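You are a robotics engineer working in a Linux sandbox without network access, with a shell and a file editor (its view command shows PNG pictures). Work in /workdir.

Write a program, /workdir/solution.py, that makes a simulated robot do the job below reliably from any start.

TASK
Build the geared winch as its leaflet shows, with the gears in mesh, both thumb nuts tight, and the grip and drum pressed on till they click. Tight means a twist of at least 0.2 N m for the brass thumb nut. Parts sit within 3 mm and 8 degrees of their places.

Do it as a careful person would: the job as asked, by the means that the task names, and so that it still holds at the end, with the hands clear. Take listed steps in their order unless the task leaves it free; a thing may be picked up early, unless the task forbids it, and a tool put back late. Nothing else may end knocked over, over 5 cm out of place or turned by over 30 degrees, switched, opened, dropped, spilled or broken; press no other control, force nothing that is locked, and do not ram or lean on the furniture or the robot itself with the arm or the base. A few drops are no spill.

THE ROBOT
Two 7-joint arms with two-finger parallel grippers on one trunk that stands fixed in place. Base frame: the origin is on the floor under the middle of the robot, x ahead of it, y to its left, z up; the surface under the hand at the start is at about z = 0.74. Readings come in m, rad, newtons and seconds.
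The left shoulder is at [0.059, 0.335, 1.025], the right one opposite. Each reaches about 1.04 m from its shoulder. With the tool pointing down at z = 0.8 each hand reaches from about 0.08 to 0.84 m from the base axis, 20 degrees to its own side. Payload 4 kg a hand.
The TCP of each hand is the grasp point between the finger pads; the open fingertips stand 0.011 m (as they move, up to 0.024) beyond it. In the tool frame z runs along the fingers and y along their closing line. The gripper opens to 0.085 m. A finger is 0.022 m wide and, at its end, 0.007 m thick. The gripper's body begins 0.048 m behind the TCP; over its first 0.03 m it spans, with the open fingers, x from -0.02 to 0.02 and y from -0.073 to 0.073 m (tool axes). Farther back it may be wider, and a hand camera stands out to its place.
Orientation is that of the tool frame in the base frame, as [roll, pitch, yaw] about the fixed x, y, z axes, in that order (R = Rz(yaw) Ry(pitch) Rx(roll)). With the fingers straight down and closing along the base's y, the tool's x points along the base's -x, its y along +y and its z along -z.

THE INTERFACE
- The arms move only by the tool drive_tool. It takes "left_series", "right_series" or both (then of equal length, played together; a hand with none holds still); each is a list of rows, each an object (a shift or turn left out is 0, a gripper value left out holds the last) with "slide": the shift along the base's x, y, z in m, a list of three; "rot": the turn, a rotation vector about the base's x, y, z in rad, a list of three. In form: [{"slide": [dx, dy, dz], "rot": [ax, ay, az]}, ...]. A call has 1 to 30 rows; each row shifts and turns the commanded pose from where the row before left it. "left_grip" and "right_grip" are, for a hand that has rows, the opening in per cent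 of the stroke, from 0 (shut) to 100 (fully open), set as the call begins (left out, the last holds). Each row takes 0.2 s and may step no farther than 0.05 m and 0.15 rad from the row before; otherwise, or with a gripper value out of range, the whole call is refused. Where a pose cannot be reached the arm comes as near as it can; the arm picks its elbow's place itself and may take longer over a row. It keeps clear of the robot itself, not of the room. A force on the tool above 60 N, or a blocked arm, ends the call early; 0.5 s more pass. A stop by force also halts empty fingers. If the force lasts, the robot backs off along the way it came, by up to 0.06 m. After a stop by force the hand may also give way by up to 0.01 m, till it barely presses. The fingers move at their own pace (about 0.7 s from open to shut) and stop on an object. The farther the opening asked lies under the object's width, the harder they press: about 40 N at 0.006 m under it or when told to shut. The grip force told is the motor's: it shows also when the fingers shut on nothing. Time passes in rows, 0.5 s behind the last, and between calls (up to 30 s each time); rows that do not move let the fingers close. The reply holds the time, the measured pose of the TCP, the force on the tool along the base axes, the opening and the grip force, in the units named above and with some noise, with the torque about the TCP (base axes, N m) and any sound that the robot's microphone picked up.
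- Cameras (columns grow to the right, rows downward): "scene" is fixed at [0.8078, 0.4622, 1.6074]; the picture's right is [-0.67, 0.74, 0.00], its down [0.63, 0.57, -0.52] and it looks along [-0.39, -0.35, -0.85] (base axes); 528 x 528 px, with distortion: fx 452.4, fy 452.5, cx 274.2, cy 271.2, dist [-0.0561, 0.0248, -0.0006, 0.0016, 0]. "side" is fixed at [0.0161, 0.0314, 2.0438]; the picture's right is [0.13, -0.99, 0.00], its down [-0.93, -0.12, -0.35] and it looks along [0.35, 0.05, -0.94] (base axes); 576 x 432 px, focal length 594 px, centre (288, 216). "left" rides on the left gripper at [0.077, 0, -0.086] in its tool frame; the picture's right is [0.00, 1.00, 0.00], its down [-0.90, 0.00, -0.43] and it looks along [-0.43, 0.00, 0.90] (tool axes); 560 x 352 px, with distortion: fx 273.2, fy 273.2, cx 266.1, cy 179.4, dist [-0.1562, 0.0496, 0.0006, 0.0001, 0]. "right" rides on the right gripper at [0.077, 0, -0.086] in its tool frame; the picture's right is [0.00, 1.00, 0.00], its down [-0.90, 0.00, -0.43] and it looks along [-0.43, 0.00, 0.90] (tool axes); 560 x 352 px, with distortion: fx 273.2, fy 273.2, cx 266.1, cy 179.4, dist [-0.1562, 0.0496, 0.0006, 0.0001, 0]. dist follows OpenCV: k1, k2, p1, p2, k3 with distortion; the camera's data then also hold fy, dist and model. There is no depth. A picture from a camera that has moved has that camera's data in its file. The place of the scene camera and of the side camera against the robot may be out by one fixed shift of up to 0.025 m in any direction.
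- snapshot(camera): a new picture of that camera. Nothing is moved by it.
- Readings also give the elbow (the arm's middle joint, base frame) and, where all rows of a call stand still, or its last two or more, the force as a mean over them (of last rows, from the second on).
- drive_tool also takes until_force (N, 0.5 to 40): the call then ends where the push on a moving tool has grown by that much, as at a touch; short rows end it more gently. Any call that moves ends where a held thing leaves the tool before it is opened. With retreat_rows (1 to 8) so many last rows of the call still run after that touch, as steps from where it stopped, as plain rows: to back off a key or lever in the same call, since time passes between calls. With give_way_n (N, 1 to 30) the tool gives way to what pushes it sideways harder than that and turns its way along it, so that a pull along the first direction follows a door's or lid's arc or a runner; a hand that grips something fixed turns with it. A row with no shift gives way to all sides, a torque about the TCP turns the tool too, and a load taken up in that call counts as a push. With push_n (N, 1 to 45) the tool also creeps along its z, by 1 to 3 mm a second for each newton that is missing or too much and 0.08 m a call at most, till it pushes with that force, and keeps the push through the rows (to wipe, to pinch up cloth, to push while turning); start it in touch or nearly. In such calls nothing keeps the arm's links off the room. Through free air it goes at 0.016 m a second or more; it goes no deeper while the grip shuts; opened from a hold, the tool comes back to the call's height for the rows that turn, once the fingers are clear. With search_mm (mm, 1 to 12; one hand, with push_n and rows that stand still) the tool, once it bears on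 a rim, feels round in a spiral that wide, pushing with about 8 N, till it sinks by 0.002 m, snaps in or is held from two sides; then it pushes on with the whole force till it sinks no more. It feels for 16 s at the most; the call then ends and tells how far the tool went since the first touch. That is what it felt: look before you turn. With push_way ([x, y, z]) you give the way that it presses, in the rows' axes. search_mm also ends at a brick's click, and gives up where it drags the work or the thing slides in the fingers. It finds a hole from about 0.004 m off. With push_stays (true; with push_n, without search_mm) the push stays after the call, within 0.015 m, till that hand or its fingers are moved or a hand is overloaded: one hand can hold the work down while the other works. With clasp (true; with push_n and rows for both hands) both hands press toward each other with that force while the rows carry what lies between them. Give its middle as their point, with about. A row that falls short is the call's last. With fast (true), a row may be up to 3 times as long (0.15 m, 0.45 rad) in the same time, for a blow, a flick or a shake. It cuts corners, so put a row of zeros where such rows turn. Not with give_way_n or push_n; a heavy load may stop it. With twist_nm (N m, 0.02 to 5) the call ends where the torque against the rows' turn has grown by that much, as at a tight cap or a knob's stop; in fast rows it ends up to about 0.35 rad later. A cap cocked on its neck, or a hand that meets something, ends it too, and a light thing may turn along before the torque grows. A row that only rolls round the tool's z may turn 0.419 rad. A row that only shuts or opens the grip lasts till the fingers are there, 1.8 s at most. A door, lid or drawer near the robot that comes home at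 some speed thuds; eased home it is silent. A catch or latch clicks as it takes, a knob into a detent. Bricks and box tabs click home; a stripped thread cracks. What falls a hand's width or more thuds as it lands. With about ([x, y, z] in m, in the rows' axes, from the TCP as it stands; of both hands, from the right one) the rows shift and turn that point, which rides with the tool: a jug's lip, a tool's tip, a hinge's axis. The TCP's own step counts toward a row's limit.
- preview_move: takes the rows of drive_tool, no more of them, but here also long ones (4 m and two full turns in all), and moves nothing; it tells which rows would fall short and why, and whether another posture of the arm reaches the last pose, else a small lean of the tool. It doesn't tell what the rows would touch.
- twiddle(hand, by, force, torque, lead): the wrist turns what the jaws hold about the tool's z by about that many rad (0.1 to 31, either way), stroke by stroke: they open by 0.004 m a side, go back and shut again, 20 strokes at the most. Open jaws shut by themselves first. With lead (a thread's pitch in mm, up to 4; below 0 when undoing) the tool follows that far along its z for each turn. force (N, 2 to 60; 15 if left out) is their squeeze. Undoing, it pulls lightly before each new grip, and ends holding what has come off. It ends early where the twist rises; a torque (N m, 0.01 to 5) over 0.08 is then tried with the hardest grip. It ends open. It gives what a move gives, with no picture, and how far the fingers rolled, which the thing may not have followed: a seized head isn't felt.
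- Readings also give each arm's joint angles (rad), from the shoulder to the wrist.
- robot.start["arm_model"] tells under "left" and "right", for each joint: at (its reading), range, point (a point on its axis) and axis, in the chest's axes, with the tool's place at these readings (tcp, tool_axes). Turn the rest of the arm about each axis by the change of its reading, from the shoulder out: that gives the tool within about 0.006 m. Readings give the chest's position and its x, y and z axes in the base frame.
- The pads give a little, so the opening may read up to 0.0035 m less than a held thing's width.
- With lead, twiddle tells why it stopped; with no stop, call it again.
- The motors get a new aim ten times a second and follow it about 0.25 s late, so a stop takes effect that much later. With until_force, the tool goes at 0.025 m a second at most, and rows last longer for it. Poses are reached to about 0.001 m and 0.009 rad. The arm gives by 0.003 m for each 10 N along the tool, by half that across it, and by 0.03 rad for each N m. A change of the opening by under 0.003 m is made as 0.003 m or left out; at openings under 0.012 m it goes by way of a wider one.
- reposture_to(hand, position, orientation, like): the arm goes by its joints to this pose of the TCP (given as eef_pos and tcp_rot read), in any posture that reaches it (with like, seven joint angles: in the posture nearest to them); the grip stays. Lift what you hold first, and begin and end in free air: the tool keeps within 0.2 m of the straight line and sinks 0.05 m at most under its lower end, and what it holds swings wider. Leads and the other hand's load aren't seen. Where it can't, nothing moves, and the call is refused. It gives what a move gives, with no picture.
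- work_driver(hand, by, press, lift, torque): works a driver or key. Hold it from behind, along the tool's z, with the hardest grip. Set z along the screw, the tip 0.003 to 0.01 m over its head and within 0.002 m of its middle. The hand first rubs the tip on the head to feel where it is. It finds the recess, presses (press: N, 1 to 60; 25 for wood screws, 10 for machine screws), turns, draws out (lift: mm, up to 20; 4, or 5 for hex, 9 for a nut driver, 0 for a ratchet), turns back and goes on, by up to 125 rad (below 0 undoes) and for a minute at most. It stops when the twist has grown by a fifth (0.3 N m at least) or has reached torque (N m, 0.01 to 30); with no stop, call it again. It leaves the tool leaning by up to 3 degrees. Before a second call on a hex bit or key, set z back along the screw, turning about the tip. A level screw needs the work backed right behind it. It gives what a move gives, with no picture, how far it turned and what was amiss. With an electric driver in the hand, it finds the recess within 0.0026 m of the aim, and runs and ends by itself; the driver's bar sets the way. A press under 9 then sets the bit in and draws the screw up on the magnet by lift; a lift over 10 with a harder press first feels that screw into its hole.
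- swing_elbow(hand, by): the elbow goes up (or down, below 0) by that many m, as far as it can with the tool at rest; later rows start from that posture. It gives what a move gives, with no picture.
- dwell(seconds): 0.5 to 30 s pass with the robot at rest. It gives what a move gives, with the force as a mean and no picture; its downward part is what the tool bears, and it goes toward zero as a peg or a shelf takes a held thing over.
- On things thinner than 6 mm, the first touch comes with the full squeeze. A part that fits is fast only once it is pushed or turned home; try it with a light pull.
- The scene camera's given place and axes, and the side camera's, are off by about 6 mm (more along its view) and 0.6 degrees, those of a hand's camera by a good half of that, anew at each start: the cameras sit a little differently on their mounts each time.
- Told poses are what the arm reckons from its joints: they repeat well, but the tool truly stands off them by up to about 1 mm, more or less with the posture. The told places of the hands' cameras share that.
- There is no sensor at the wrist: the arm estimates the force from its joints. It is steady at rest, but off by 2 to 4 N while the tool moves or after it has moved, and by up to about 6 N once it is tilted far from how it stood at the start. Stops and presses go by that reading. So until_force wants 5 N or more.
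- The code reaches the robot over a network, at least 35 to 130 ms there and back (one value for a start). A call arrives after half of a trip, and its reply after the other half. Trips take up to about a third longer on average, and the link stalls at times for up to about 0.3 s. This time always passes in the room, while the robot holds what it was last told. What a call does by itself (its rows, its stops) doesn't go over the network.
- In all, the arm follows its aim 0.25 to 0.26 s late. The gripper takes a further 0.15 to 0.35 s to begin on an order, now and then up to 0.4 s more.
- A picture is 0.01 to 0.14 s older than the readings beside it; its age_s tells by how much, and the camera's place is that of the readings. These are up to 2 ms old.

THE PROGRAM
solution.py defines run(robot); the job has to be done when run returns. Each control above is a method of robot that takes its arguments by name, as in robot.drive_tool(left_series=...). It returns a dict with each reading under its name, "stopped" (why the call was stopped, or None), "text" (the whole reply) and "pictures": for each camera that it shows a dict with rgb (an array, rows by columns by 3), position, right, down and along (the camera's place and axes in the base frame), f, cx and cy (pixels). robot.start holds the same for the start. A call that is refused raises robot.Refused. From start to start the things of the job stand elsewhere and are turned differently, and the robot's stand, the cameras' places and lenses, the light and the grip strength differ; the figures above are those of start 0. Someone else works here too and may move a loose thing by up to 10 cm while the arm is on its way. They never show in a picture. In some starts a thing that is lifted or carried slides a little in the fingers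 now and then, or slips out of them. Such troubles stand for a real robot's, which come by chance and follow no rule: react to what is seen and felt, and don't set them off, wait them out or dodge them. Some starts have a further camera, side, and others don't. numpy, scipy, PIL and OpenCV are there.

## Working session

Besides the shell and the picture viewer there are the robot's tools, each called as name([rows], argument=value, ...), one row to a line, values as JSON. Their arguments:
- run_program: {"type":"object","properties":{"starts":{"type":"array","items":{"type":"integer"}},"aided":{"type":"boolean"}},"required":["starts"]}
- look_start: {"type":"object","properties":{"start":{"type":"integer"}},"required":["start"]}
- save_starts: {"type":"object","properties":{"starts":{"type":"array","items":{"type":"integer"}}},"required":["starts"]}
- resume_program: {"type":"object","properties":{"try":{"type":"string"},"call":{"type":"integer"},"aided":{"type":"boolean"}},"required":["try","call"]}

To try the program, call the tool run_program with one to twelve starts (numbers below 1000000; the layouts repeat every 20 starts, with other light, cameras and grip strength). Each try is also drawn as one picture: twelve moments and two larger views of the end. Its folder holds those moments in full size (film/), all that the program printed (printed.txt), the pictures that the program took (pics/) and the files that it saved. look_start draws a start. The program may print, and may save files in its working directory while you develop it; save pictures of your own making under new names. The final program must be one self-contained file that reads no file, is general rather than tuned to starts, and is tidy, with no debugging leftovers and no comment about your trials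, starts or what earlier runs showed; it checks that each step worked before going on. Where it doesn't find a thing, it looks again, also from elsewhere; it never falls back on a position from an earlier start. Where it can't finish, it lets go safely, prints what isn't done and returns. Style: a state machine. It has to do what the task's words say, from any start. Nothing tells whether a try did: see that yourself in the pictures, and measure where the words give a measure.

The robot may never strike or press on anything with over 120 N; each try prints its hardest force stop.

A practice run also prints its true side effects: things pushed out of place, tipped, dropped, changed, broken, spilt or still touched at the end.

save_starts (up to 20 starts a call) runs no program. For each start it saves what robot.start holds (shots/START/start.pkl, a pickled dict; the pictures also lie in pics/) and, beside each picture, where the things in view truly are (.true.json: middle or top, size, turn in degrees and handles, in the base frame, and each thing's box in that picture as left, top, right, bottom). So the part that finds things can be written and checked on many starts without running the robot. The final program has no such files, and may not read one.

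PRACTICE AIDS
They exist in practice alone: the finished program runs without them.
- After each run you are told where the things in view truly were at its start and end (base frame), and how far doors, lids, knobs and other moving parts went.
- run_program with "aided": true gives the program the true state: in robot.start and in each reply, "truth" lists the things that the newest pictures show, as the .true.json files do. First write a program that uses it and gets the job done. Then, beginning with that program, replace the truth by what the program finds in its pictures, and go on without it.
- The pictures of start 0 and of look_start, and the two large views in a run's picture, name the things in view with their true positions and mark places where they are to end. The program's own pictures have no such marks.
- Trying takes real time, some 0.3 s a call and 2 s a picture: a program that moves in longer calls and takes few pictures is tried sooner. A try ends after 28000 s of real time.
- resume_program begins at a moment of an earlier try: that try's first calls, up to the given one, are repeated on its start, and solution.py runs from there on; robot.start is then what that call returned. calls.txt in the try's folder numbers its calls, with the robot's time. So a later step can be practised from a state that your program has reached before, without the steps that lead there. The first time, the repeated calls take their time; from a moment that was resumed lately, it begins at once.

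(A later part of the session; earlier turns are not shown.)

```bash
cd /workdir; ls; wc -l src/*.py
```

```text
ax.pkl
cal.pkl
devcfg.py
devlay.py
devlib.py
devmodel.py
devwrap.py
dv.py
e1.py
e2.py
e3.py
ed.py
exp1.py
exp2.py
exp3.py
exp4.py
exp5.py
exp6.py
exp7.py
exp8.py
exp_data.py
exp_lib.py
mk.sh
mm.sh
mock.py
mont.py
mount4.pkl
pics
runs
sh.py
shots
solution.py
src
src_bak1
src_bak2
src_bak3
src_bak4
start0
t_a.py
t_ax.py
t_ax2.py
t_ax3.py
t_ax4.py
t_b.py
t_c.py
t_cal.py
t_cal2.py
t_close.py
t_col.py
t_dims.py
t_fall.py
t_flip.py
t_follow.py
t_h.py
t_leaf.py
t_n.py
t_neg.py
t_plan.py
t_plate.py
t_reg.py
t_riv.py
t_s.py
t_sur.py
t_sv.py
t_tint.py
t_z.py
truth.pkl
v
  137 src/00_head.py
   44 src/10_kin.py
  134 src/20_view.py
  193 src/30_solid.py
  142 src/40_kit.py
   79 src/42_plate.py
  225 src/44_find.py
   29 src/46_check.py
   99 src/50_hand.py
  110 src/60_arm.py
  219 src/70_room.py
  476 src/80_machine.py
 1887 total
```

```bash
cd /workdir; for s in 110 104; do echo "=== $s"; grep -n '!!\|FORCED\|FALSE\|SHIFTED' runs/020_start$s/log.txt | cut -c1-220; done
```

```text
=== 110
43:!! 182 PICK: the fingers did not get the short spacer
132:!! 447 CARRY: the bridge has left the fingers
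142:FORCED DROP 0.22929141041810758 [ 468.  -109.   843.7]
143:!! 494 CARRY: the bridge has left the fingers
174:FORCED DROP 0.7204457427727847 [501.5 108.2 844.9]
175:!! 587 CARRY: the thumb nut has left the fingers
186:FORCED DROP 0.9081304890839089 [511.5  24.3 849.9]
187:!! 634 CARRY: the thumb nut has left the fingers
207:!! 692 LOWER: the thumb nut does not go down
217:!! 717 CARRY: the thumb nut has left the fingers
235:!! 776 LOWER: the thumb nut does not go down
241:!! 785 PUT_BY: the right arm has no free way
255:!! 820 LOWER: the thumb nut does not go down
268:!! 850 LOWER: the thumb nut does not go down
292:FORCED DROP 0.15685127402373994 [620.7 182.7 844.9]
293:!! 920 CARRY: the thumb nut has left the fingers
313:!! 973 PUT_BY: the thumb nut has left the fingers
339:FORCED DROP 0.5036161218532765 [564.9   9.6 856.6]
340:!! 1061 CARRY: the thumb nut has left the fingers
366:FORCED DROP 0.3087710894221504 [ 513.7 -288.   844.6]
367:!! 1151 CARRY: the red grip has left the fingers
378:FORCED DROP 0.9966187033519778 [570.2  -8.5 854.6]
379:!! 1199 CARRY: the red grip has left the fingers
405:FORCED DROP 0.11435569592361479 [ 442.1 -366.6  843.2]
406:!! 1288 CARRY: the drum has left the fingers
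417:FORCED DROP 0.9215558455252963 [ 531.9 -173.6  853.2]
418:!! 1336 CARRY: the drum has left the fingers
421:!! 1345 INSPECT: the drum is not on its seat
444:!! 1428 The winch is built.
=== 104
61:FORCED DROP 0.5881643514719432 [670.7  37.  862.5]
62:!! 233 CARRY: the red pinion has left the fingers
80:!! 285 PICK: the fingers did not get the red pinion
94:FORCED DROP 0.42449676558788235 [740.9  56.9 855.4]
95:!! 337 CARRY: the red pinion has left the fingers
123:!! 400 LOCATE: the red pinion is not where it was
151:!! 462 LOCATE: the red pinion is not where it was
182:!! 530 LOCATE: the red pinion is not where it was
213:!! 598 LOCATE: the red pinion is not where it was
227:!! 642 LOCATE: the red pinion is not where it was
258:!! 709 LOCATE: the red pinion is not where it was
272:!! 753 LOCATE: the red pinion is not where it was
318:FORCED DROP 0.7243239305044936 [ 770.3 -203.3  857.1]
319:!! 860 CARRY: the green double gear has left the fingers
333:FORCED DROP 0.17297237488719003 [ 726.2 -126.2  855.7]
334:!! 914 CARRY: the green double gear has left the fingers
352:FORCED DROP 0.05889580553543468 [ 626.  -206.2  851.8]
353:!! 987 CARRY: the blue double gear has left the fingers
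363:FORCED DROP 0.8352109593263715 [615.  -10.5 856.8]
364:!! 1035 CARRY: the blue double gear has left the fingers
386:FORCED DROP 0.8998656310952119 [625.6  -8.9 862.4]
387:!! 1114 CARRY: the yellow output gear has left the fingers
390:!! 1123 INSPECT: the yellow output gear is not on its seat
402:FORCED DROP 0.1722823988109638 [601.6  -7.5 856.4]
403:!! 1168 CARRY: the yellow output gear has left the fingers
423:FORCED DROP 0.8094665768223351 [667.9 142.3 852.4]
424:!! 1241 CARRY: the pillar has left the fingers
438:FORCED DROP 0.916186078514876 [624.8 159.8 854.5]
439:!! 1296 CARRY: the pillar has left the fingers
462:FORCED DROP 0.636849473444464 [679.2  -6.4 846.9]
463:!! 1384 CARRY: the pillar has left the fingers
484:!! 1430 DRAG: there is no way to take the pillar
503:!! 1469 DRAG: no hand can stand over the pillar
527:FORCED DROP 0.9369644908266218 [646.1 -42.2 855.9]
528:!! 1550 CARRY: the pillar has left the fingers
546:!! 1626 Not done: bridge, thumb nut, thumb nut, red grip, drum
```

```bash
cd /workdir; cat src/00_head.py src/10_kin.py src/20_view.py src/30_solid.py
```

```text
"""Builds the geared winch of the leaflet with two arms and their hand cameras.

Lengths are in metres and poses in the base frame; the drawings of the kit and of the hand are in millimetres.
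"""
import re
from collections import Counter
from contextlib import suppress
from copy import copy
from dataclasses import dataclass
from enum import Enum, auto
from functools import cached_property, lru_cache
from itertools import combinations, pairwise, product, takewhile

import cv2
import numpy as np
from scipy import ndimage
from scipy.optimize import least_squares, linear_sum_assignment
from scipy.spatial.transform import Rotation

MM = 1e-3
DEG = np.pi / 180
UP = np.array([0.0, 0.0, 1.0])
HANDS = ("left", "right")


# ---------------------------------------------------------------- geometry

def unit(vector):
    return np.asarray(vector, float) / np.linalg.norm(vector)


def turn(vector):
    return cv2.Rodrigues(np.asarray(vector, float))[0]


def turn_vector(matrix):
    return Rotation.from_matrix(matrix).as_rotvec()


def wrap(angle, period=2 * np.pi):
    return (angle + period / 2) % period - period / 2


def ramp(value, start, end):
    return np.clip((value - start) / (end - start), 0, 1)


def pointing_down(yaw):
    """Tool axes with the fingers down; at yaw 0 the camera is on the robot's side."""
    return turn(UP * yaw) @ np.diag([-1.0, 1.0, -1.0])


class Pose:
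    def __init__(self, pos=(0, 0, 0), rot=np.eye(3)):
        self.pos, self.rot = np.array(pos, float), rot

    def __matmul__(self, other):
        return Pose(self.apply(other.pos), self.rot @ other.rot)

    def apply(self, points):
        return np.asarray(points) @ self.rot.T + self.pos

    def inverse(self):
        return Pose(-self.pos @ self.rot, self.rot.T)

    def shifted(self, shift):
        return Pose(self.pos + shift, self.rot)

    def spun(self, angle):
        """Turned about its own z axis."""
        return Pose(self.pos, self.rot @ turn(UP * angle))

    @property
    def axis(self):
        return self.rot[:, 2]

    @property
    def tilt(self):
        return np.arccos(np.clip(self.axis[2], -1, 1))

    @property
    def heading(self):
        return np.arctan2(self.rot[1, 0] - self.rot[0, 1], self.rot[0, 0] + self.rot[1, 1])


def at_mm(x, y, z):
    return Pose(np.array([x, y, z]) * MM)


def level_grid(pose, half_x, half_y, step):
    """A grid of points on the pose's xy plane."""
    xs, ys = np.arange(-half_x, half_x + step / 2, step), np.arange(-half_y, half_y + step / 2, step)
    return pose.apply(np.stack([*np.meshgrid(xs, ys, indexing="ij"), np.zeros((len(xs), len(ys)))], -1))


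class Block:
    """An obstacle: a box about its pose's origin, grown sideways by a radius (so also a cylinder)."""

    def __init__(self, pose, half, radius=0.0):
        self.pose, self.half, self.radius = pose, np.array(half, float), radius
        reach = abs(pose.rot) @ (self.half + [radius, radius, 0])
        self.low, self.high = pose.pos - reach, pose.pos + reach

    def placed(self, pose):
        return Block(pose @ self.pose, self.half, self.radius)

    def gaps(self, points):
        """How far the points lie outside the block: sideways, and along its z."""
        x, y, z = np.moveaxis(abs((points - self.pose.pos) @ self.pose.rot) - self.half, -1, 0)
        return np.hypot(np.maximum(x, 0), np.maximum(y, 0)) + np.minimum(np.maximum(x, y), 0) - self.radius, z

    def distance(self, points):
        side, z = self.gaps(points)
        return np.hypot(np.maximum(side, 0), np.maximum(z, 0)) + np.minimum(np.maximum(side, z), 0)


def box_mm(x, y, z, radius=0.0):
    """A block from its (low, high) along each axis."""
    spans = np.array([x, y, z]) * MM
    return Block(Pose(spans.mean(1)), np.diff(spans).ravel() / 2, radius * MM)


def relief(blocks, points, margin):
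    """The height of the highest upright block under each point, with the blocks grown sideways by a margin."""
    return np.max([block.high[2] * (block.gaps(points)[0] < margin) for block in blocks], axis=0)


def clearance(blocks, points, enough):
    """The least distance between points and blocks, up to `enough`."""
    least, points = enough, points[np.argsort(points[:, 2])]
    for block in blocks:
        below = points[:np.searchsorted(points[:, 2], block.high[2] + least)]
        if len(below) and (below.min(0) < block.high + least).all() and (below.max(0) > block.low - least).all():
            least = min(least, block.distance(below).min())
            if least < 0:
                break
    return least


class Kinematics:
    """Joint angles that put the tool at a pose with the elbow straight up."""

    def __init__(self, model, chest):
        self.at = np.array(model["at"])
        self.limits = np.array(model["range"])
        self.points = np.array(model["point"]) + chest
        self.axes = np.array([unit(a) for a in model["axis"]])
        self.tcp = np.array(model["tcp"]) + chest
        self.tool_axes = np.array(model["tool_axes"]).T
        tool, points, axes = self.forward(np.zeros(7))
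        self.upright = tool.rot
        self.signs = np.sign(axes.sum(axis=1))
        self.shoulder = np.array([*points[0, :2], points[1, 2]])
        self.upper, self.fore, self.hand = np.diff([points[1, 2], points[3, 2], points[5, 2], tool.pos[2]])

    def forward(self, joints):
        """The tool's pose, and a point on each joint's axis and its direction."""
        rot, shift, points, axes = np.eye(3), np.zeros(3), [], []
        for point, axis, angle in zip(self.points, self.axes, joints - self.at):
            points.append(rot @ point + shift)
            axes.append(rot @ axis)
            rot = rot @ turn(axis * angle)
            shift = points[-1] - rot @ point
        return Pose(rot @ self.tcp + shift, rot @ self.tool_axes), np.array(points), np.array(axes)

    def solve(self, pose, margin=0.12):
        wrist = pose.pos - self.hand * pose.axis - self.shoulder
        span = np.linalg.norm(wrist)
        bend = (span**2 - self.upper**2 - self.fore**2) / (2 * self.upper * self.fore)
        if abs(bend) > 0.955:
            return None
        elbow = np.arccos(bend)
        heading = np.arctan2(wrist[1], wrist[0])
        lift = np.arccos(wrist[2] / span) - np.arctan2(self.fore * np.sin(elbow), self.upper + self.fore * bend)
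        rest = (turn(UP * heading) @ turn([0, lift + elbow, 0])).T @ pose.rot @ self.upright.T
        roll = np.arctan(rest[1, 2] / rest[0, 2]) if abs(rest[0, 2]) > 1e-6 else 0.0
        rest = turn(-UP * roll) @ rest
        pitch, spin = np.arctan2(rest[0, 2], rest[2, 2]), np.arctan2(rest[1, 0], rest[1, 1])
        joints = np.array([heading, lift, 0.0, elbow, roll, pitch, spin]) * self.signs
        inside = (joints > self.limits[:, 0] + margin) & (joints < self.limits[:, 1] - margin)
        return joints if inside.all() and abs(pitch) > 0.3 else None


# ---------------------------------------------------------------- pictures

def chroma(rgb):
    """Logarithms of red over green, of blue over green and of the brightness."""
    logs = np.log(rgb + 3)
    return np.stack([logs[..., 0] - logs[..., 1], logs[..., 2] - logs[..., 1], logs.mean(-1)], -1)


def clearness(step, brightness):
    """How surely (0 to 1) a step of colour over one pixel is an edge."""
    return step**2 / (step**2 + (0.09 * (brightness + 40)) ** 2)


class View:
    """A hand camera's picture; `mount` corrects the told camera pose (shift and turn in camera axes)."""

    def __init__(self, picture, mount=np.zeros(6), position=None):
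        self.rgb = np.asarray(picture["rgb"])
        self.size = np.array(self.rgb.shape[1::-1])
        self.focal = np.array([picture["f"], picture.get("fy", picture["f"])])
        self.centre = np.array([picture["cx"], picture["cy"]])
        self.dist = np.array(picture.get("dist", np.zeros(5)), float)
        axes = Rotation.from_matrix(np.array([picture[k] for k in ("right", "down", "along")]).T).as_matrix()
        self.told = Pose(picture["position"] if position is None else position, axes)
        self.smooth = self.blurred(0.6)
        self.chart = np.array([0.15, -0.28, 5.05])
        self.trust = np.ones(self.rgb.shape[:2], np.float32)
        self.correct(mount)

    def blurred(self, sigma):
        return cv2.GaussianBlur(self.rgb.astype(np.float32), (0, 0), sigma)

    def correct(self, mount):
        self.pos, self.axes = self.told.apply(mount[:3]), self.told.rot @ turn(mount[3:])

    def project(self, points):
        local = (points - self.pos) @ self.axes
        depth = np.maximum(local[..., 2], 1e-4)
        x, y = np.clip(local[..., 0] / depth, -3, 3), np.clip(local[..., 1] / depth, -3, 3)
        k1, k2, p1, p2, k3 = self.dist
        r2 = x * x + y * y
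        gain = 1 + r2 * (k1 + r2 * (k2 + r2 * k3))
        bent = [x * gain + 2 * p1 * x * y + p2 * (r2 + 2 * x * x), y * gain + p1 * (r2 + 2 * y * y) + 2 * p2 * x * y]
        return np.stack(bent, -1) * self.focal + self.centre

    def inside(self, pixels, border=2):
        return ((pixels > border) & (pixels < self.size - 1 - border)).all(-1)

    def shows(self, pixels, border=2):
        """Which pixels lie in the picture and clear of the open fingers."""
        between = abs(pixels[..., 0] - self.centre[0]) < 85 - border
        return self.inside(pixels, border) & (between | (pixels[..., 1] - self.centre[1] < 37 - border))

    def sample(self, image, pixels):
        grid = pixels.reshape(-1, pixels.shape[-2], 2).astype(np.float32)
        values = cv2.remap(image, grid, None, cv2.INTER_LINEAR, borderMode=cv2.BORDER_REPLICATE)
        return values.reshape(pixels.shape[:-1] + image.shape[2:])

    def balance(self, board_points):
        """Take the wooden board as the colour chart, where enough of it shows."""
        pixels = self.project(board_points)
        pixels = pixels[self.shows(pixels)]
        if len(pixels) >= 100:
            seen = chroma(self.sample(self.smooth, pixels))
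            self.chart = np.array([*np.median(seen[:, :2], 0), np.percentile(seen[:, 2], 70)])

    def discount(self, points):
        """Keep the edges that pass through these points from being taken for a part's."""
        pixels = self.project(points)
        for column, row in np.round(pixels[self.inside(pixels)]).astype(int):
            self.trust[row - 1:row + 2, column - 1:column + 2] = 0.2

    @cached_property
    def colours(self):
        """How much redder, bluer and lighter than the board each pixel is."""
        return np.moveaxis((chroma(self.blurred(0.9)) - self.chart).astype(np.float32), -1, 0)

    @cached_property
    def glints(self):
        """Where narrow, pale things outshine the lit ground round them (0 to 1)."""
        shine = np.log(self.smooth[..., 2] + 10)
        lit = cv2.morphologyEx(shine, cv2.MORPH_CLOSE, np.ones((21, 21)))
        ground = cv2.morphologyEx(lit, cv2.MORPH_OPEN, np.ones((17, 17)))
        shown = self.shows(np.indices(self.size).T)
        return ramp(shine - ground, 0.04, 0.22) * ramp(self.colours[1], 0.03, 0.11) * shown

    @cached_property
    def tints(self):
        """For each colour of the kit, how like it each pixel is."""
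        red, blue, light = self.colours
        not_green, warm = ramp(red + blue, -0.02, 0.07), ramp(red, -0.3, -0.15)
        grey = ramp(blue, 0.07, 0.17) * ramp(blue, 0.45, 0.35) * ramp(red, 0.05, -0.03) * not_green
        dark = ramp(light, -0.85, -1.1) * ramp(blue, -0.08, 0.02) * ramp(red, 0.12, 0.04) * not_green
        like_plate = ramp(blue - light / 5, 0.25, 0.3)
        brown = ramp(blue, 0.0, -0.2) * ramp(light, -0.3, -0.6)
        return {
            "red": ramp(red, 0.1, 0.25) * ramp(blue, -0.08, 0.02),
            "green": ramp(red + blue, -0.2, -0.4) * ramp(red, -0.25, -0.38),
            "blue": ramp(blue, 0.37, 0.48),
            "yellow": ramp(blue, -0.17, -0.33) * warm,
            "brass": np.maximum(np.maximum(ramp(blue, -0.08, -0.25), brown) * warm, ramp(light, 0.15, 0.28)),
            "white": grey * ramp(light, -0.6, -0.25) * (1 - 0.8 * like_plate),
            "black": np.maximum(grey * ramp(light, -0.35, -0.6), dark),
            "steel": 2 * self.glints,
        }

    def compare(self, before, ground_points):
        """Steel mirrors what lies round it, so take for steel what an earlier picture from this place lacks."""
        pixels = [view.project(ground_points) for view in (before, self)]
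        shown = self.inside(pixels[1])
        warp = cv2.findHomography(pixels[0][shown], pixels[1][shown])[0]
        then = cv2.warpPerspective(before.smooth, warp, self.size.tolist(), borderMode=cv2.BORDER_REPLICATE)
        low, high = (spread(then, np.ones((3, 3))) for spread in (cv2.erode, cv2.dilate))
        change = abs(self.smooth - np.clip(self.smooth, low, high)) / (then + 40)
        changed = ramp(change.max(-1), 0.05, 0.15)
        self.glints *= changed
        self.tints["steel"] = changed + self.glints

    def dull(self, points):
        """Keep a known thing, given by points on it, from being taken for loose steel."""
        outline = cv2.convexHull(np.round(self.project(points)).astype(np.int32))
        for image in (self.glints, self.tints["steel"]):
            cv2.polylines(cv2.fillConvexPoly(image, outline, 0), [outline], True, 0, 3)

    @cached_property
    def edges(self):
        """Each pixel's edge as cosine and sine of twice its direction, weighted by how clear it is."""
        dx, dy = (cv2.Sobel(self.smooth, -1, *way, scale=1 / 8) for way in ((1, 0), (0, 1)))
        ways = np.stack([(dx * dx - dy * dy).sum(-1), (2 * dx * dy).sum(-1)], -1)
        size = np.linalg.norm(ways, axis=-1) + 1e-6
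        weight = clearness(np.sqrt(size), self.smooth.mean(-1)) * self.trust / size
        return cv2.GaussianBlur(ways * weight[..., None], (0, 0), 0.7)


# ---------------------------------------------------------------- shapes, and fitting them to pictures

def circle(radius, z, count, centre=(0.0, 0.0)):
    """Points and tangents of a level circle."""
    angle = (np.arange(count) + 0.5) * 2 * np.pi / count
    cos, sin, one = np.cos(angle), np.sin(angle), np.ones(count)
    return np.c_[centre[0] + radius * cos, centre[1] + radius * sin, z * one], np.c_[-sin, cos, 0 * one]


def line(start, end, count):
    start, end = np.array(start, float), np.array(end, float)
    return start + np.outer((np.arange(count) + 0.5) / count, end - start), np.tile(unit(end - start), (count, 1))


def joined(pieces):
    return tuple(np.concatenate(column) for column in zip(*pieces))


def tooth_outline(radius, z, teeth):
    """Points and tangents on the flanks and tips of a gear; a pinion has a tooth on its x axis, a wheel a gap."""
    tooth = np.array([[-3.0, -1.62, 1, 0.05], [-1.1, -1.1, 1, 0.45], [0, 0, 0, 1], [-1.1, 1.1, -1, 0.45],
                      [-3.0, 1.62, -1, 0.05]])
    points = np.c_[radius + tooth[:, 0] * MM, tooth[:, 1] * MM, np.full(5, z)]
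    tangents = np.array([unit([a, b, 0]) for a, b in tooth[:, 2:]])
    spins = [turn(UP * 2 * np.pi * (k + 0.5 * (teeth > 12)) / teeth) for k in range(teeth)]
    return joined((points @ spin.T, tangents @ spin.T) for spin in spins)


class Solid:
    """A round part: discs (bottom, top, radius, teeth) in mm, stacked on the z axis from its foot."""

    def __init__(self, discs, bore=0.0, blind=False):
        self.discs = [(low * MM, high * MM, radius * MM, teeth) for low, high, radius, teeth in discs]
        self.height = self.discs[-1][1]
        self.radius = max(disc[2] for disc in self.discs)
        self.teeth = min((disc[3] for disc in self.discs if disc[3]), default=0)
        rims = [circle(radius, z, int(14 + 2 * radius / MM))
                for low, high, radius, teeth in self.discs if not teeth for z in (low, high)]
        rims += [circle(bore * MM, z, 24) for z in ([0.0] if blind else [0.0, self.height]) if bore]
        self.rims = [joined(rims + [tooth_outline(disc[2], disc[face], disc[3]) for disc in self.discs if disc[3]])
                     for face in (0, 1)]
        self.lumps = [np.concatenate([circle(radius - MM * bool(teeth), z, 24)[0] for z in (low, high)])
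                      for low, high, radius, teeth in self.discs]
        self.hull = np.concatenate(self.lumps)
        self.blocks = [box_mm((0, 0), (0, 0), (low, high), radius) for low, high, radius, _ in discs]

    def attitudes(self, step):
        """Ways to stand, lean and lie, about `step` apart."""
        for tilt in np.arange(0, np.pi + 1e-6, step):
            count = max(1, round(2 * np.pi * np.sin(tilt) / step))
            for bearing in np.arange(count) * 2 * np.pi / count:
                yield turn(tilt * np.array([np.cos(bearing), np.sin(bearing), 0]))

    def hides(self, points, eye):
        """Which of the points the part itself covers, seen from the eye."""
        way = eye - points
        way[:, 2] += 1e-9
        hidden = np.zeros(len(points), bool)
        nearest = -(points[:, :2] * way[:, :2]).sum(1) / ((way[:, :2] ** 2).sum(1) + 1e-12)
        for low, high, radius, teeth in self.discs:
            ends = np.sort([(z - points[:, 2]) / way[:, 2] for z in (low + 0.05 * MM, high - 0.05 * MM)], axis=0)
            at = np.clip(nearest, np.maximum(ends[0], 0), ends[1])
            gap = np.linalg.norm(points[:, :2] + at[:, None] * way[:, :2], axis=1)
            hidden |= (ends[1] > 0) & (gap < radius - (0.5 if teeth else 0.02) * MM)
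        return hidden

    def contour(self, eye):
        """Points and tangents of the edges that an eye in the part's axes sees."""
        pieces = [self.rims[int(eye[2] > 0)]]
        bearing, distance = np.arctan2(eye[1], eye[0]), np.hypot(eye[0], eye[1])
        for low, high, radius, teeth in self.discs:
            if not teeth and distance > 1.5 * radius:
                count = int((high - low) * distance / np.linalg.norm(eye) / (1.3 * MM))
                for angle in bearing + np.array([-1, 1]) * np.arccos(radius / distance) if count else ():
                    side = radius * np.array([np.cos(angle), np.sin(angle), 0])
                    pieces.append(line(side + UP * low, side + UP * high, count))
        points, tangents = joined(pieces)
        seen = ~self.hides(points, eye)
        return points[seen], tangents[seen]


class Slab:
    """A flat bar with round holes (y, radius) along its middle, in mm; its top lies at z = `top`."""

    teeth = 1

    def __init__(self, width, length, thickness, top, holes=()):
        self.half, self.height, self.radius = np.array([width, length]) * MM / 2, top * MM, width * MM / 2
        self.holes = np.array([[0, y, top] for y, _ in holes]) * MM
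        corners = np.array([[1, 1, 2], [-1, 1, 2], [-1, -1, 2], [1, -1, 2]]) * [width, length, top] * MM / 2
        sides = [line(a, b, int(np.linalg.norm(a - b) / (5 * MM))) for a, b in zip(corners, np.roll(corners, 1, 0))]
        self.edges = joined([circle(radius * MM, top * MM, 32, (0, y * MM)) for y, radius in holes] + sides)
        self.hull = np.concatenate([self.edges[0], self.edges[0] - UP * thickness * MM])
        self.lumps = [np.concatenate([corners, corners - UP * thickness * MM])]
        self.blocks = [box_mm((-width / 2, width / 2), (-length / 2, length / 2), (top - thickness, top))]

    def contour(self, eye):
        return self.edges


class Hole:
    teeth = 1

    def __init__(self, radius):
        self.edges = circle(radius * MM, 0.0, 32)

    def contour(self, eye):
        return self.edges


class Group:
    """Shapes that are fixed to one another, as (shape, pose) pairs."""

    teeth = 1

    def __init__(self, members):
        self.members = members

    def contour(self, eye):
        pieces = [(pose, *shape.contour(pose.inverse().apply(eye))) for shape, pose in self.members]
        return joined((pose.apply(points), tangents @ pose.rot.T) for pose, points, tangents in pieces)


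def doubled(normals):
    """Cosine and sine of twice each normal's direction, as in a view's edges."""
    return np.c_[normals[:, 0] ** 2 - normals[:, 1] ** 2, 2 * normals[:, 0] * normals[:, 1]]


def edges_in(view, shape, pose):
    """The shape's visible edge points in the room, their pixels and their normals in the picture."""
    points, tangents = shape.contour(pose.inverse().apply(view.pos))
    points = pose.apply(points)
    pixels = view.project(points)
    along = view.project(points + tangents @ pose.rot.T * 0.2 * MM) - pixels
    normals = along[:, ::-1] * [1, -1] / (np.linalg.norm(along, axis=1, keepdims=True) + 1e-9)
    seen = view.inside(pixels)
    return points[seen], pixels[seen], normals[seen]


def pixel_slopes(view, points):
    """How each point's pixel moves per metre along the base axes."""
    steps = np.eye(3) * 0.1 * MM
    return np.stack([view.project(points + s) - view.project(points - s) for s in steps], -1) / (0.2 * MM)


def nearest_edges(view, pixels, normals, reach):
    """Offset along each normal to the likeliest edge within reach (pixels), and how clear it is (0 to 1)."""
    offsets = np.arange(-reach - 1, reach + 1.01, 0.5)
    across = pixels[:, None] + normals[:, None] * offsets[:, None]
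    colours = view.sample(view.smooth, across)
    slope = np.linalg.norm(colours[:, 2:] - colours[:, :-2], axis=-1)
    before, here, after = slope[:, :-2], slope[:, 1:-1], slope[:, 2:]
    brightness = colours[:, 2:-2].mean(-1)
    clear = clearness(here, brightness) * view.sample(view.trust, across[:, 2:-2]) * ((here >= before) & (here >= after))
    best = (np.sqrt(here / (brightness + 40)) * clear * np.exp(-0.5 * (offsets[2:-2] / (0.6 * reach)) ** 2)).argmax(1)
    pick = (np.arange(len(best)), best)
    bend = np.minimum(before[pick] - 2 * here[pick] + after[pick], -1e-6)
    return offsets[2:-2][best] + np.clip(0.25 * (before[pick] - after[pick]) / bend, -0.3, 0.3), clear[pick]


def fit(shape, views, pose, slack, reaches=(3, 2, 2, 1.5, 1.5, 1.5)):
    """Move a pose until the shape's edges lie on the pictures' edges; returns it with the share that do.

    slack: how far it may stray, as shifts along and turns about the base axes.
    """
    moved, match = np.zeros(6), 0.0
    for reach in reaches:
        rows, offsets, clear = [], [], []
        for view in views:
            points, pixels, normals = edges_in(view, shape, pose)
            if len(points):
                pull = np.einsum("ni,nij->nj", normals, pixel_slopes(view, points))
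                rows.append(np.c_[pull, np.cross(points - pose.pos, pull)])
                for column, values in zip((offsets, clear), nearest_edges(view, pixels, normals, reach)):
                    column.append(values)
        if not rows:
            return pose, 0.0
        rows, offsets, clear = map(np.concatenate, (rows, offsets, clear))
        stiffness = np.diag(1 / np.asarray(slack, float) ** 2)
        if not shape.teeth:
            stiffness[3:, 3:] += 1e4 * np.outer(pose.axis, pose.axis)
        step = np.zeros(6)
        for _ in range(4):
            miss = offsets - rows @ step
            weight = clear / (1 + (miss / (0.3 * reach)) ** 2) ** 2
            step = np.linalg.solve(rows.T @ (rows * weight[:, None]) + stiffness,
                                   rows.T @ (weight * offsets) - stiffness @ moved)
        moved += step
        pose = Pose(pose.pos + step[:3], turn(step[3:]) @ pose.rot)
        match = np.mean(clear * np.exp(-0.5 * ((offsets - rows @ step) / 0.6) ** 2))
    return pose, match
```

```bash
cd /workdir; cat src/40_kit.py src/42_plate.py src/46_check.py
```

```text
# ---------------------------------------------------------------- the kit
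# Its axes: the origin is the middle of the plate's top, and y runs to the DRIVE end.

TABLE_Z = 0.74
BOARD_Z = TABLE_Z + 9 * MM
PLATE_Z = BOARD_Z + 14 * MM
AXLE_Y = (54.9, 18.3, -18.3, -54.9)
STUD_Y = (100.0, -100.0)
PLATE = Slab(80, 232, 14, 0, [(y, 4.1) for y in AXLE_Y])
PLATE_HOLE = Hole(4.1)
STUD = Solid([(0, 47, 4, 0)])
DRIVE_LABEL = np.array([-33.5, 55.0, 0]) * MM
BOARD = Slab(310, 760, 9, 0)
BOARD_ON_PLATE = at_mm(-45, 0, -14)
RACK_SLOTS = [at_mm(-135, y, -14) for y in (164, 198, 232, 266)]
RACK_DEPTH = 13 * MM
RACKED_AXLE = Solid([(13, 37.2, 4, 0), (37.2, 38, 3.3, 0)])  # what shows of it
BRIDGE_REST = at_mm(-130, 0, -5)
SURFACES = [
    box_mm((-235, 700), (-900, 900), (-120, -23)),  # table
    box_mm((-200, 110), (-380, 380), (-60, -14)),  # board
    box_mm((-41, 41), (-117, 117), (-60, 0)),  # plate
]
FIXTURES = [
    box_mm((-149, -121), (149, 281), (-60, -1)),  # the axles' rack
    *(box_mm((-154, -106), (y - 6, y + 6), (-60, -5)) for y in (-75, 75)),  # the bridge's rests
    *(box_mm((-48, 48), (y - 11, y + 11), (-60, -4)) for y in (-100, 100)),  # the plate's cleats
    box_mm((-36, 36), (-124, 124), (-60, -4)),
    *(box_mm((0, 0), (y, y), (0, 48), 4) for y in STUD_Y),
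]
WALL = box_mm((-900, 900), (-900, -620), (-60, 900))
LITTER = box_mm((-235, 700), (-900, 900), (-120, 37))  # as high as a loose part can stand
LEAFLET = Block(Pose(rot=turn([0, 30 * DEG, 0])) @ at_mm(85, 0, 150), np.array([85, 212, 165]) * MM)
LEAFLET_UNKNOWN = box_mm((125, 400), (-600, 600), (-60, 250))


@dataclass(frozen=True)
class Waist:
    """Where a part may be held: its width and heights in mm, and the ways round it (degrees) that jaws may close.

    aside: how far from the part's axis (mm) the hand stands, along the jaws' faces.
    """
    width: float
    low: float
    high: float
    ways: range = range(0, 360, 15)
    aside: float = 0.0


@dataclass(frozen=True, eq=False)
class Kind:
    name: str
    colour: str
    shape: object
    waists: list
    reversible: bool = False


WHEEL_RIM = Waist(51.1, 0, 8)


def plain_ring(name, colour, height, radius, bore):
    return Kind(name, colour, Solid([(0, height, radius, 0)], bore), [Waist(2 * radius, 0, height)], True)


def double_gear(colour):
    return Kind(colour + " double gear", colour, Solid([(0, 8, 25.7, 24), (8, 17, 13.9, 12)], 4.3),
                [Waist(26.9, 8, 17, range(15, 360, 30)), WHEEL_RIM])


AXLE = plain_ring("axle", "steel", 38, 4, 0)
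SHORT_SPACER = plain_ring("short spacer", "white", 9, 7.75, 4.3)
TALL_SPACER = plain_ring("tall spacer", "white", 18, 7.75, 4.3)
PILLAR = plain_ring("pillar", "black", 29, 8.75, 4.3)
GREEN_GEAR, BLUE_GEAR = double_gear("green"), double_gear("blue")
PINION = Kind("red pinion", "red", Solid([(0, 8, 13.9, 12), (8, 40, 7, 0), (40, 50, 5, 0)], 4.3, True),
              [Waist(14, 8, 39)])
OUTPUT_GEAR = Kind("yellow output gear", "yellow", Solid([(0, 8, 25.7, 24), (8, 22, 7, 0), (22, 32, 5, 0)], 4.3, True),
                   [Waist(14, 8, 21), WHEEL_RIM])
BRIDGE = Kind("bridge", "white", Slab(28, 226, 7, 7, [(100, 4.55), (54.9, 7.6), (-54.9, 7.6), (-100, 4.55)]),
              [Waist(28, 0, 7, range(90, 360, 180), aside) for aside in (0, 30, 55, 95)])
NUT = Kind("thumb nut", "brass", Solid([(0, 4, 8, 0), (4, 13, 12.75, 0)], 4.0), [Waist(25.5, 4, 13)])
GRIP = Kind("red grip", "red", Solid([(0, 14.8, 14.8, 0), (14.8, 16, 13.6, 0)], 5.2, True), [Waist(29.6, 1, 15)])
DRUM = Kind("drum", "yellow", Solid([(0, 3, 16.8, 0), (3, 19, 11.5, 0), (19, 22, 16.8, 0)], 5.2, True),
            [Waist(33.6, 0, 22)])
LOOK_ALIKES = [(SHORT_SPACER, TALL_SPACER), (PINION, GRIP), (OUTPUT_GEAR, DRUM, NUT)]


@dataclass(frozen=True, eq=False)
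class Step:
    """A part's place on the plate (mm): the heights of its foot where it meets its peg, rests and is home."""
    kind: Kind
    y: float
    entry: float
    rest: float
    home: float
    meshes: bool = False
    fastening: str = ""


STEPS = [
    *(Step(AXLE, y, 0, -11, -11) for y in AXLE_Y),
    Step(SHORT_SPACER, AXLE_Y[2], 27, 0, 0),
    Step(TALL_SPACER, AXLE_Y[3], 27, 0, 0),
    Step(PINION, AXLE_Y[0], 27, 0, 0),
    Step(GREEN_GEAR, AXLE_Y[1], 27, 0, 0, meshes=True),
    Step(BLUE_GEAR, AXLE_Y[2], 27, 9, 9, meshes=True),
    Step(OUTPUT_GEAR, AXLE_Y[3], 27, 18, 18, meshes=True),
    *(Step(PILLAR, y, 48, 0, 0) for y in STUD_Y),
    Step(BRIDGE, 0, 50, 29, 29),
    *(Step(NUT, y, 48, 43, 36, fastening="screw") for y in STUD_Y),
    Step(GRIP, AXLE_Y[0], 50, 43, 42, fastening="press"),
    Step(DRUM, AXLE_Y[3], 50, 43, 42, fastening="press"),
]


@dataclass(eq=False)
class Part:
    kind: Kind
    pose: Pose

    @property
    def middle(self):
        return self.pose.apply(UP * self.kind.shape.height / 2)

    def distance(self, point):
        return np.linalg.norm((self.middle - point)[:2])

    @property
    def flipped(self):
        """Its pose if it were turned end for end."""
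        return self.pose @ Pose(UP * self.kind.shape.height, turn([np.pi, 0, 0]))

    @property
    def hull(self):
        return self.pose.apply(self.kind.shape.hull)

    @property
    def blocks(self):
        return [block.placed(self.pose) for block in self.kind.shape.blocks]


# ---------------------------------------------------------------- finding the plate and the camera mounts

def hole_likeness(view, grid):
    """On a grid of 1 mm: how much darker an 8 mm spot is than all that lies round it."""
    pixels = view.project(grid)
    grey = view.sample(view.smooth.mean(2), pixels) + 10
    ring = np.zeros((17, 17), np.uint8)
    cv2.circle(ring, (8, 8), 8, 1)
    spot = cv2.GaussianBlur(grey, (0, 0), 1.8)
    return (1 - spot / cv2.erode(cv2.GaussianBlur(grey, (0, 0), 1.0), ring)) * view.inside(pixels, 8)


def hole_in(view, face):
    """How clearly a hole shows at the origin of a face."""
    return hole_likeness(view, level_grid(face, 12 * MM, 12 * MM, MM))[9:16, 9:16].max()


def hole_is_open(views, place):
    return np.mean([hole_in(view, Pose(place)) for view in views]) > 0.3


def find_plate(view):
    """The base plate's pose from its row of four holes and its DRIVE label, or None."""
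    grid = level_grid(Pose([0.55, 0, PLATE_Z]), 0.35, 0.45, MM)
    likeness = hole_likeness(view, grid)
    peaks = (likeness > 0.2) & (likeness == ndimage.maximum_filter(likeness, 9))
    spots = grid[peaks]
    span, best = (AXLE_Y[0] - AXLE_Y[-1]) * MM, (None, 0.25)
    for first, last in np.argwhere(abs(np.linalg.norm(spots[:, None] - spots, axis=-1) - span) < 5 * MM):
        row = np.linspace(spots[first], spots[last], 4)
        if np.linalg.norm(row[:, None] - spots, axis=-1).min(1).max() > 2.5 * MM:
            continue
        along = row[0] - row[-1]
        pose = Pose(row.mean(0), turn(UP * np.arctan2(-along[0], along[1])))
        labels = pose.apply([DRIVE_LABEL, -DRIVE_LABEL])
        colours = [view.sample(view.smooth, view.project(level_grid(Pose(p, pose.rot), 3 * MM, 12 * MM, MM)))
                   .mean((0, 1)) + 1 for p in labels]
        if colours[0][0] / colours[0][1] > 1.15 * colours[1][0] / colours[1][1]:
            pose, match = fit(PLATE, [view], pose, [5 * MM, 5 * MM, 10 * MM, 0.01, 0.01, 0.03], (4, 3, 3, 2, 1.5))
            best = max(best, (pose, match), key=lambda pair: pair[1])
    return best[0]


def plate_hole_pixels(view, plate):
    """{hole's index: pixel of its centre} for the plate's holes that show clearly."""
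    grid = level_grid(plate, 30 * MM, 85 * MM, MM)
    likeness = np.clip(hole_likeness(view, grid), 0, 0.4)
    votes = sum(likeness[15:46, 70 + round(y):101 + round(y)] for y in AXLE_Y)
    shift = (np.array([*np.unravel_index(votes.argmax(), votes.shape), 15]) - 15) * MM
    found = {}
    for index, hole in enumerate(plate.apply(PLATE.holes + shift)):
        pose, match = fit(PLATE_HOLE, [view], Pose(hole), [3 * MM, 3 * MM, 1e-6, 1e-6, 1e-6, 1e-6], (4, 3, 2, 2, 2))
        if match > 0.5 and view.inside(view.project(pose.pos), 12):
            found[index] = view.project(pose.pos)
    return found


def calibrate(views, plate):
    """The camera's mount and the plate's pose that explain all views, with the typical miss in pixels."""
    seen = [(view, plate_hole_pixels(view, plate)) for view in views]
    seen = [(view, holes) for view, holes in seen if len(holes) >= 3]
    if len(seen) < 5:
        return np.zeros(6), plate, np.inf

    def plate_at(x):
        return Pose([*(plate.pos[:2] + x[6:8] * MM), PLATE_Z + x[8] * MM], turn(UP * x[9] * MM) @ plate.rot)

    def misses(x):
        holes = plate_at(x).apply(PLATE.holes)
        for view in views:
            view.correct(x[:6] * MM)
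        pixel = [view.project(holes[list(found)]) - list(found.values()) for view, found in seen]
        return np.r_[np.concatenate(pixel).ravel(), x[:3] * 0.05, x[3:6] * 0.04, x[8] * 0.5]

    best = least_squares(misses, np.zeros(10))
    best = least_squares(misses, best.x, loss="soft_l1", f_scale=0.3)
    return best.x[:6] * MM, plate_at(best.x), np.sqrt(np.mean(misses(best.x)[:-7] ** 2))


def find_on_peg(step, views, seat, highest):
    """(score, pose) of a step's part at its seat, or up to so far above it."""
    if step.kind is AXLE:
        return float(not hole_is_open(views, seat.pos - UP * step.rest * MM)), seat
    heights = np.arange((step.home - step.rest - 1) * MM, highest, MM)
    spread = level_grid(Pose(), 0.8 * MM, 0.8 * MM, 0.8 * MM).reshape(-1, 3)
    _, pose = best_shift(step.kind, views, seat, np.concatenate([spread + UP * height for height in heights]))
    return refine(step.kind, views, pose, np.array([0.3 * MM, 0.3 * MM, MM, 0.005, 0.005, 0.2]))


def shifted_plate(views, plate, done):
    """Where the plate is, if it has clearly been shifted with its loose board; else None."""
    shape = Group([(PLATE, Pose()), *((STUD, at_mm(0, y, 0)) for y in STUD_Y),
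                   *((step.kind.shape, at_mm(0, step.y, step.home)) for step in done if step.kind in (PILLAR, BRIDGE, NUT))])
    spread = level_grid(Pose(), 28 * MM, 28 * MM, 1.4 * MM).reshape(-1, 3)

    def votes(view, pose):
        points, _, normals = (column[::3] for column in edges_in(view, shape, pose))
        pixels = view.project(points + spread[:, None])
        return ((view.sample(view.edges, pixels) * doubled(normals)).sum(-1) * view.shows(pixels)).mean(1)

    turned = [plate.spun(angle * DEG) for angle in range(-8, 9)]
    scores = np.array([sum(votes(view, pose) for view in views) for pose in turned])
    way, shift = np.unravel_index(scores.argmax(), scores.shape)
    found, match = fit(shape, views, turned[way].shifted(spread[shift]), RESTING)
    moved = np.linalg.norm(found.apply(PLATE.lumps[0]) - plate.apply(PLATE.lumps[0]), axis=1).max()
    return found if moved > 2.5 * MM and match > max(fit(shape, views, plate, RESTING / 30)[1] + 0.06, 0.15) else None
```

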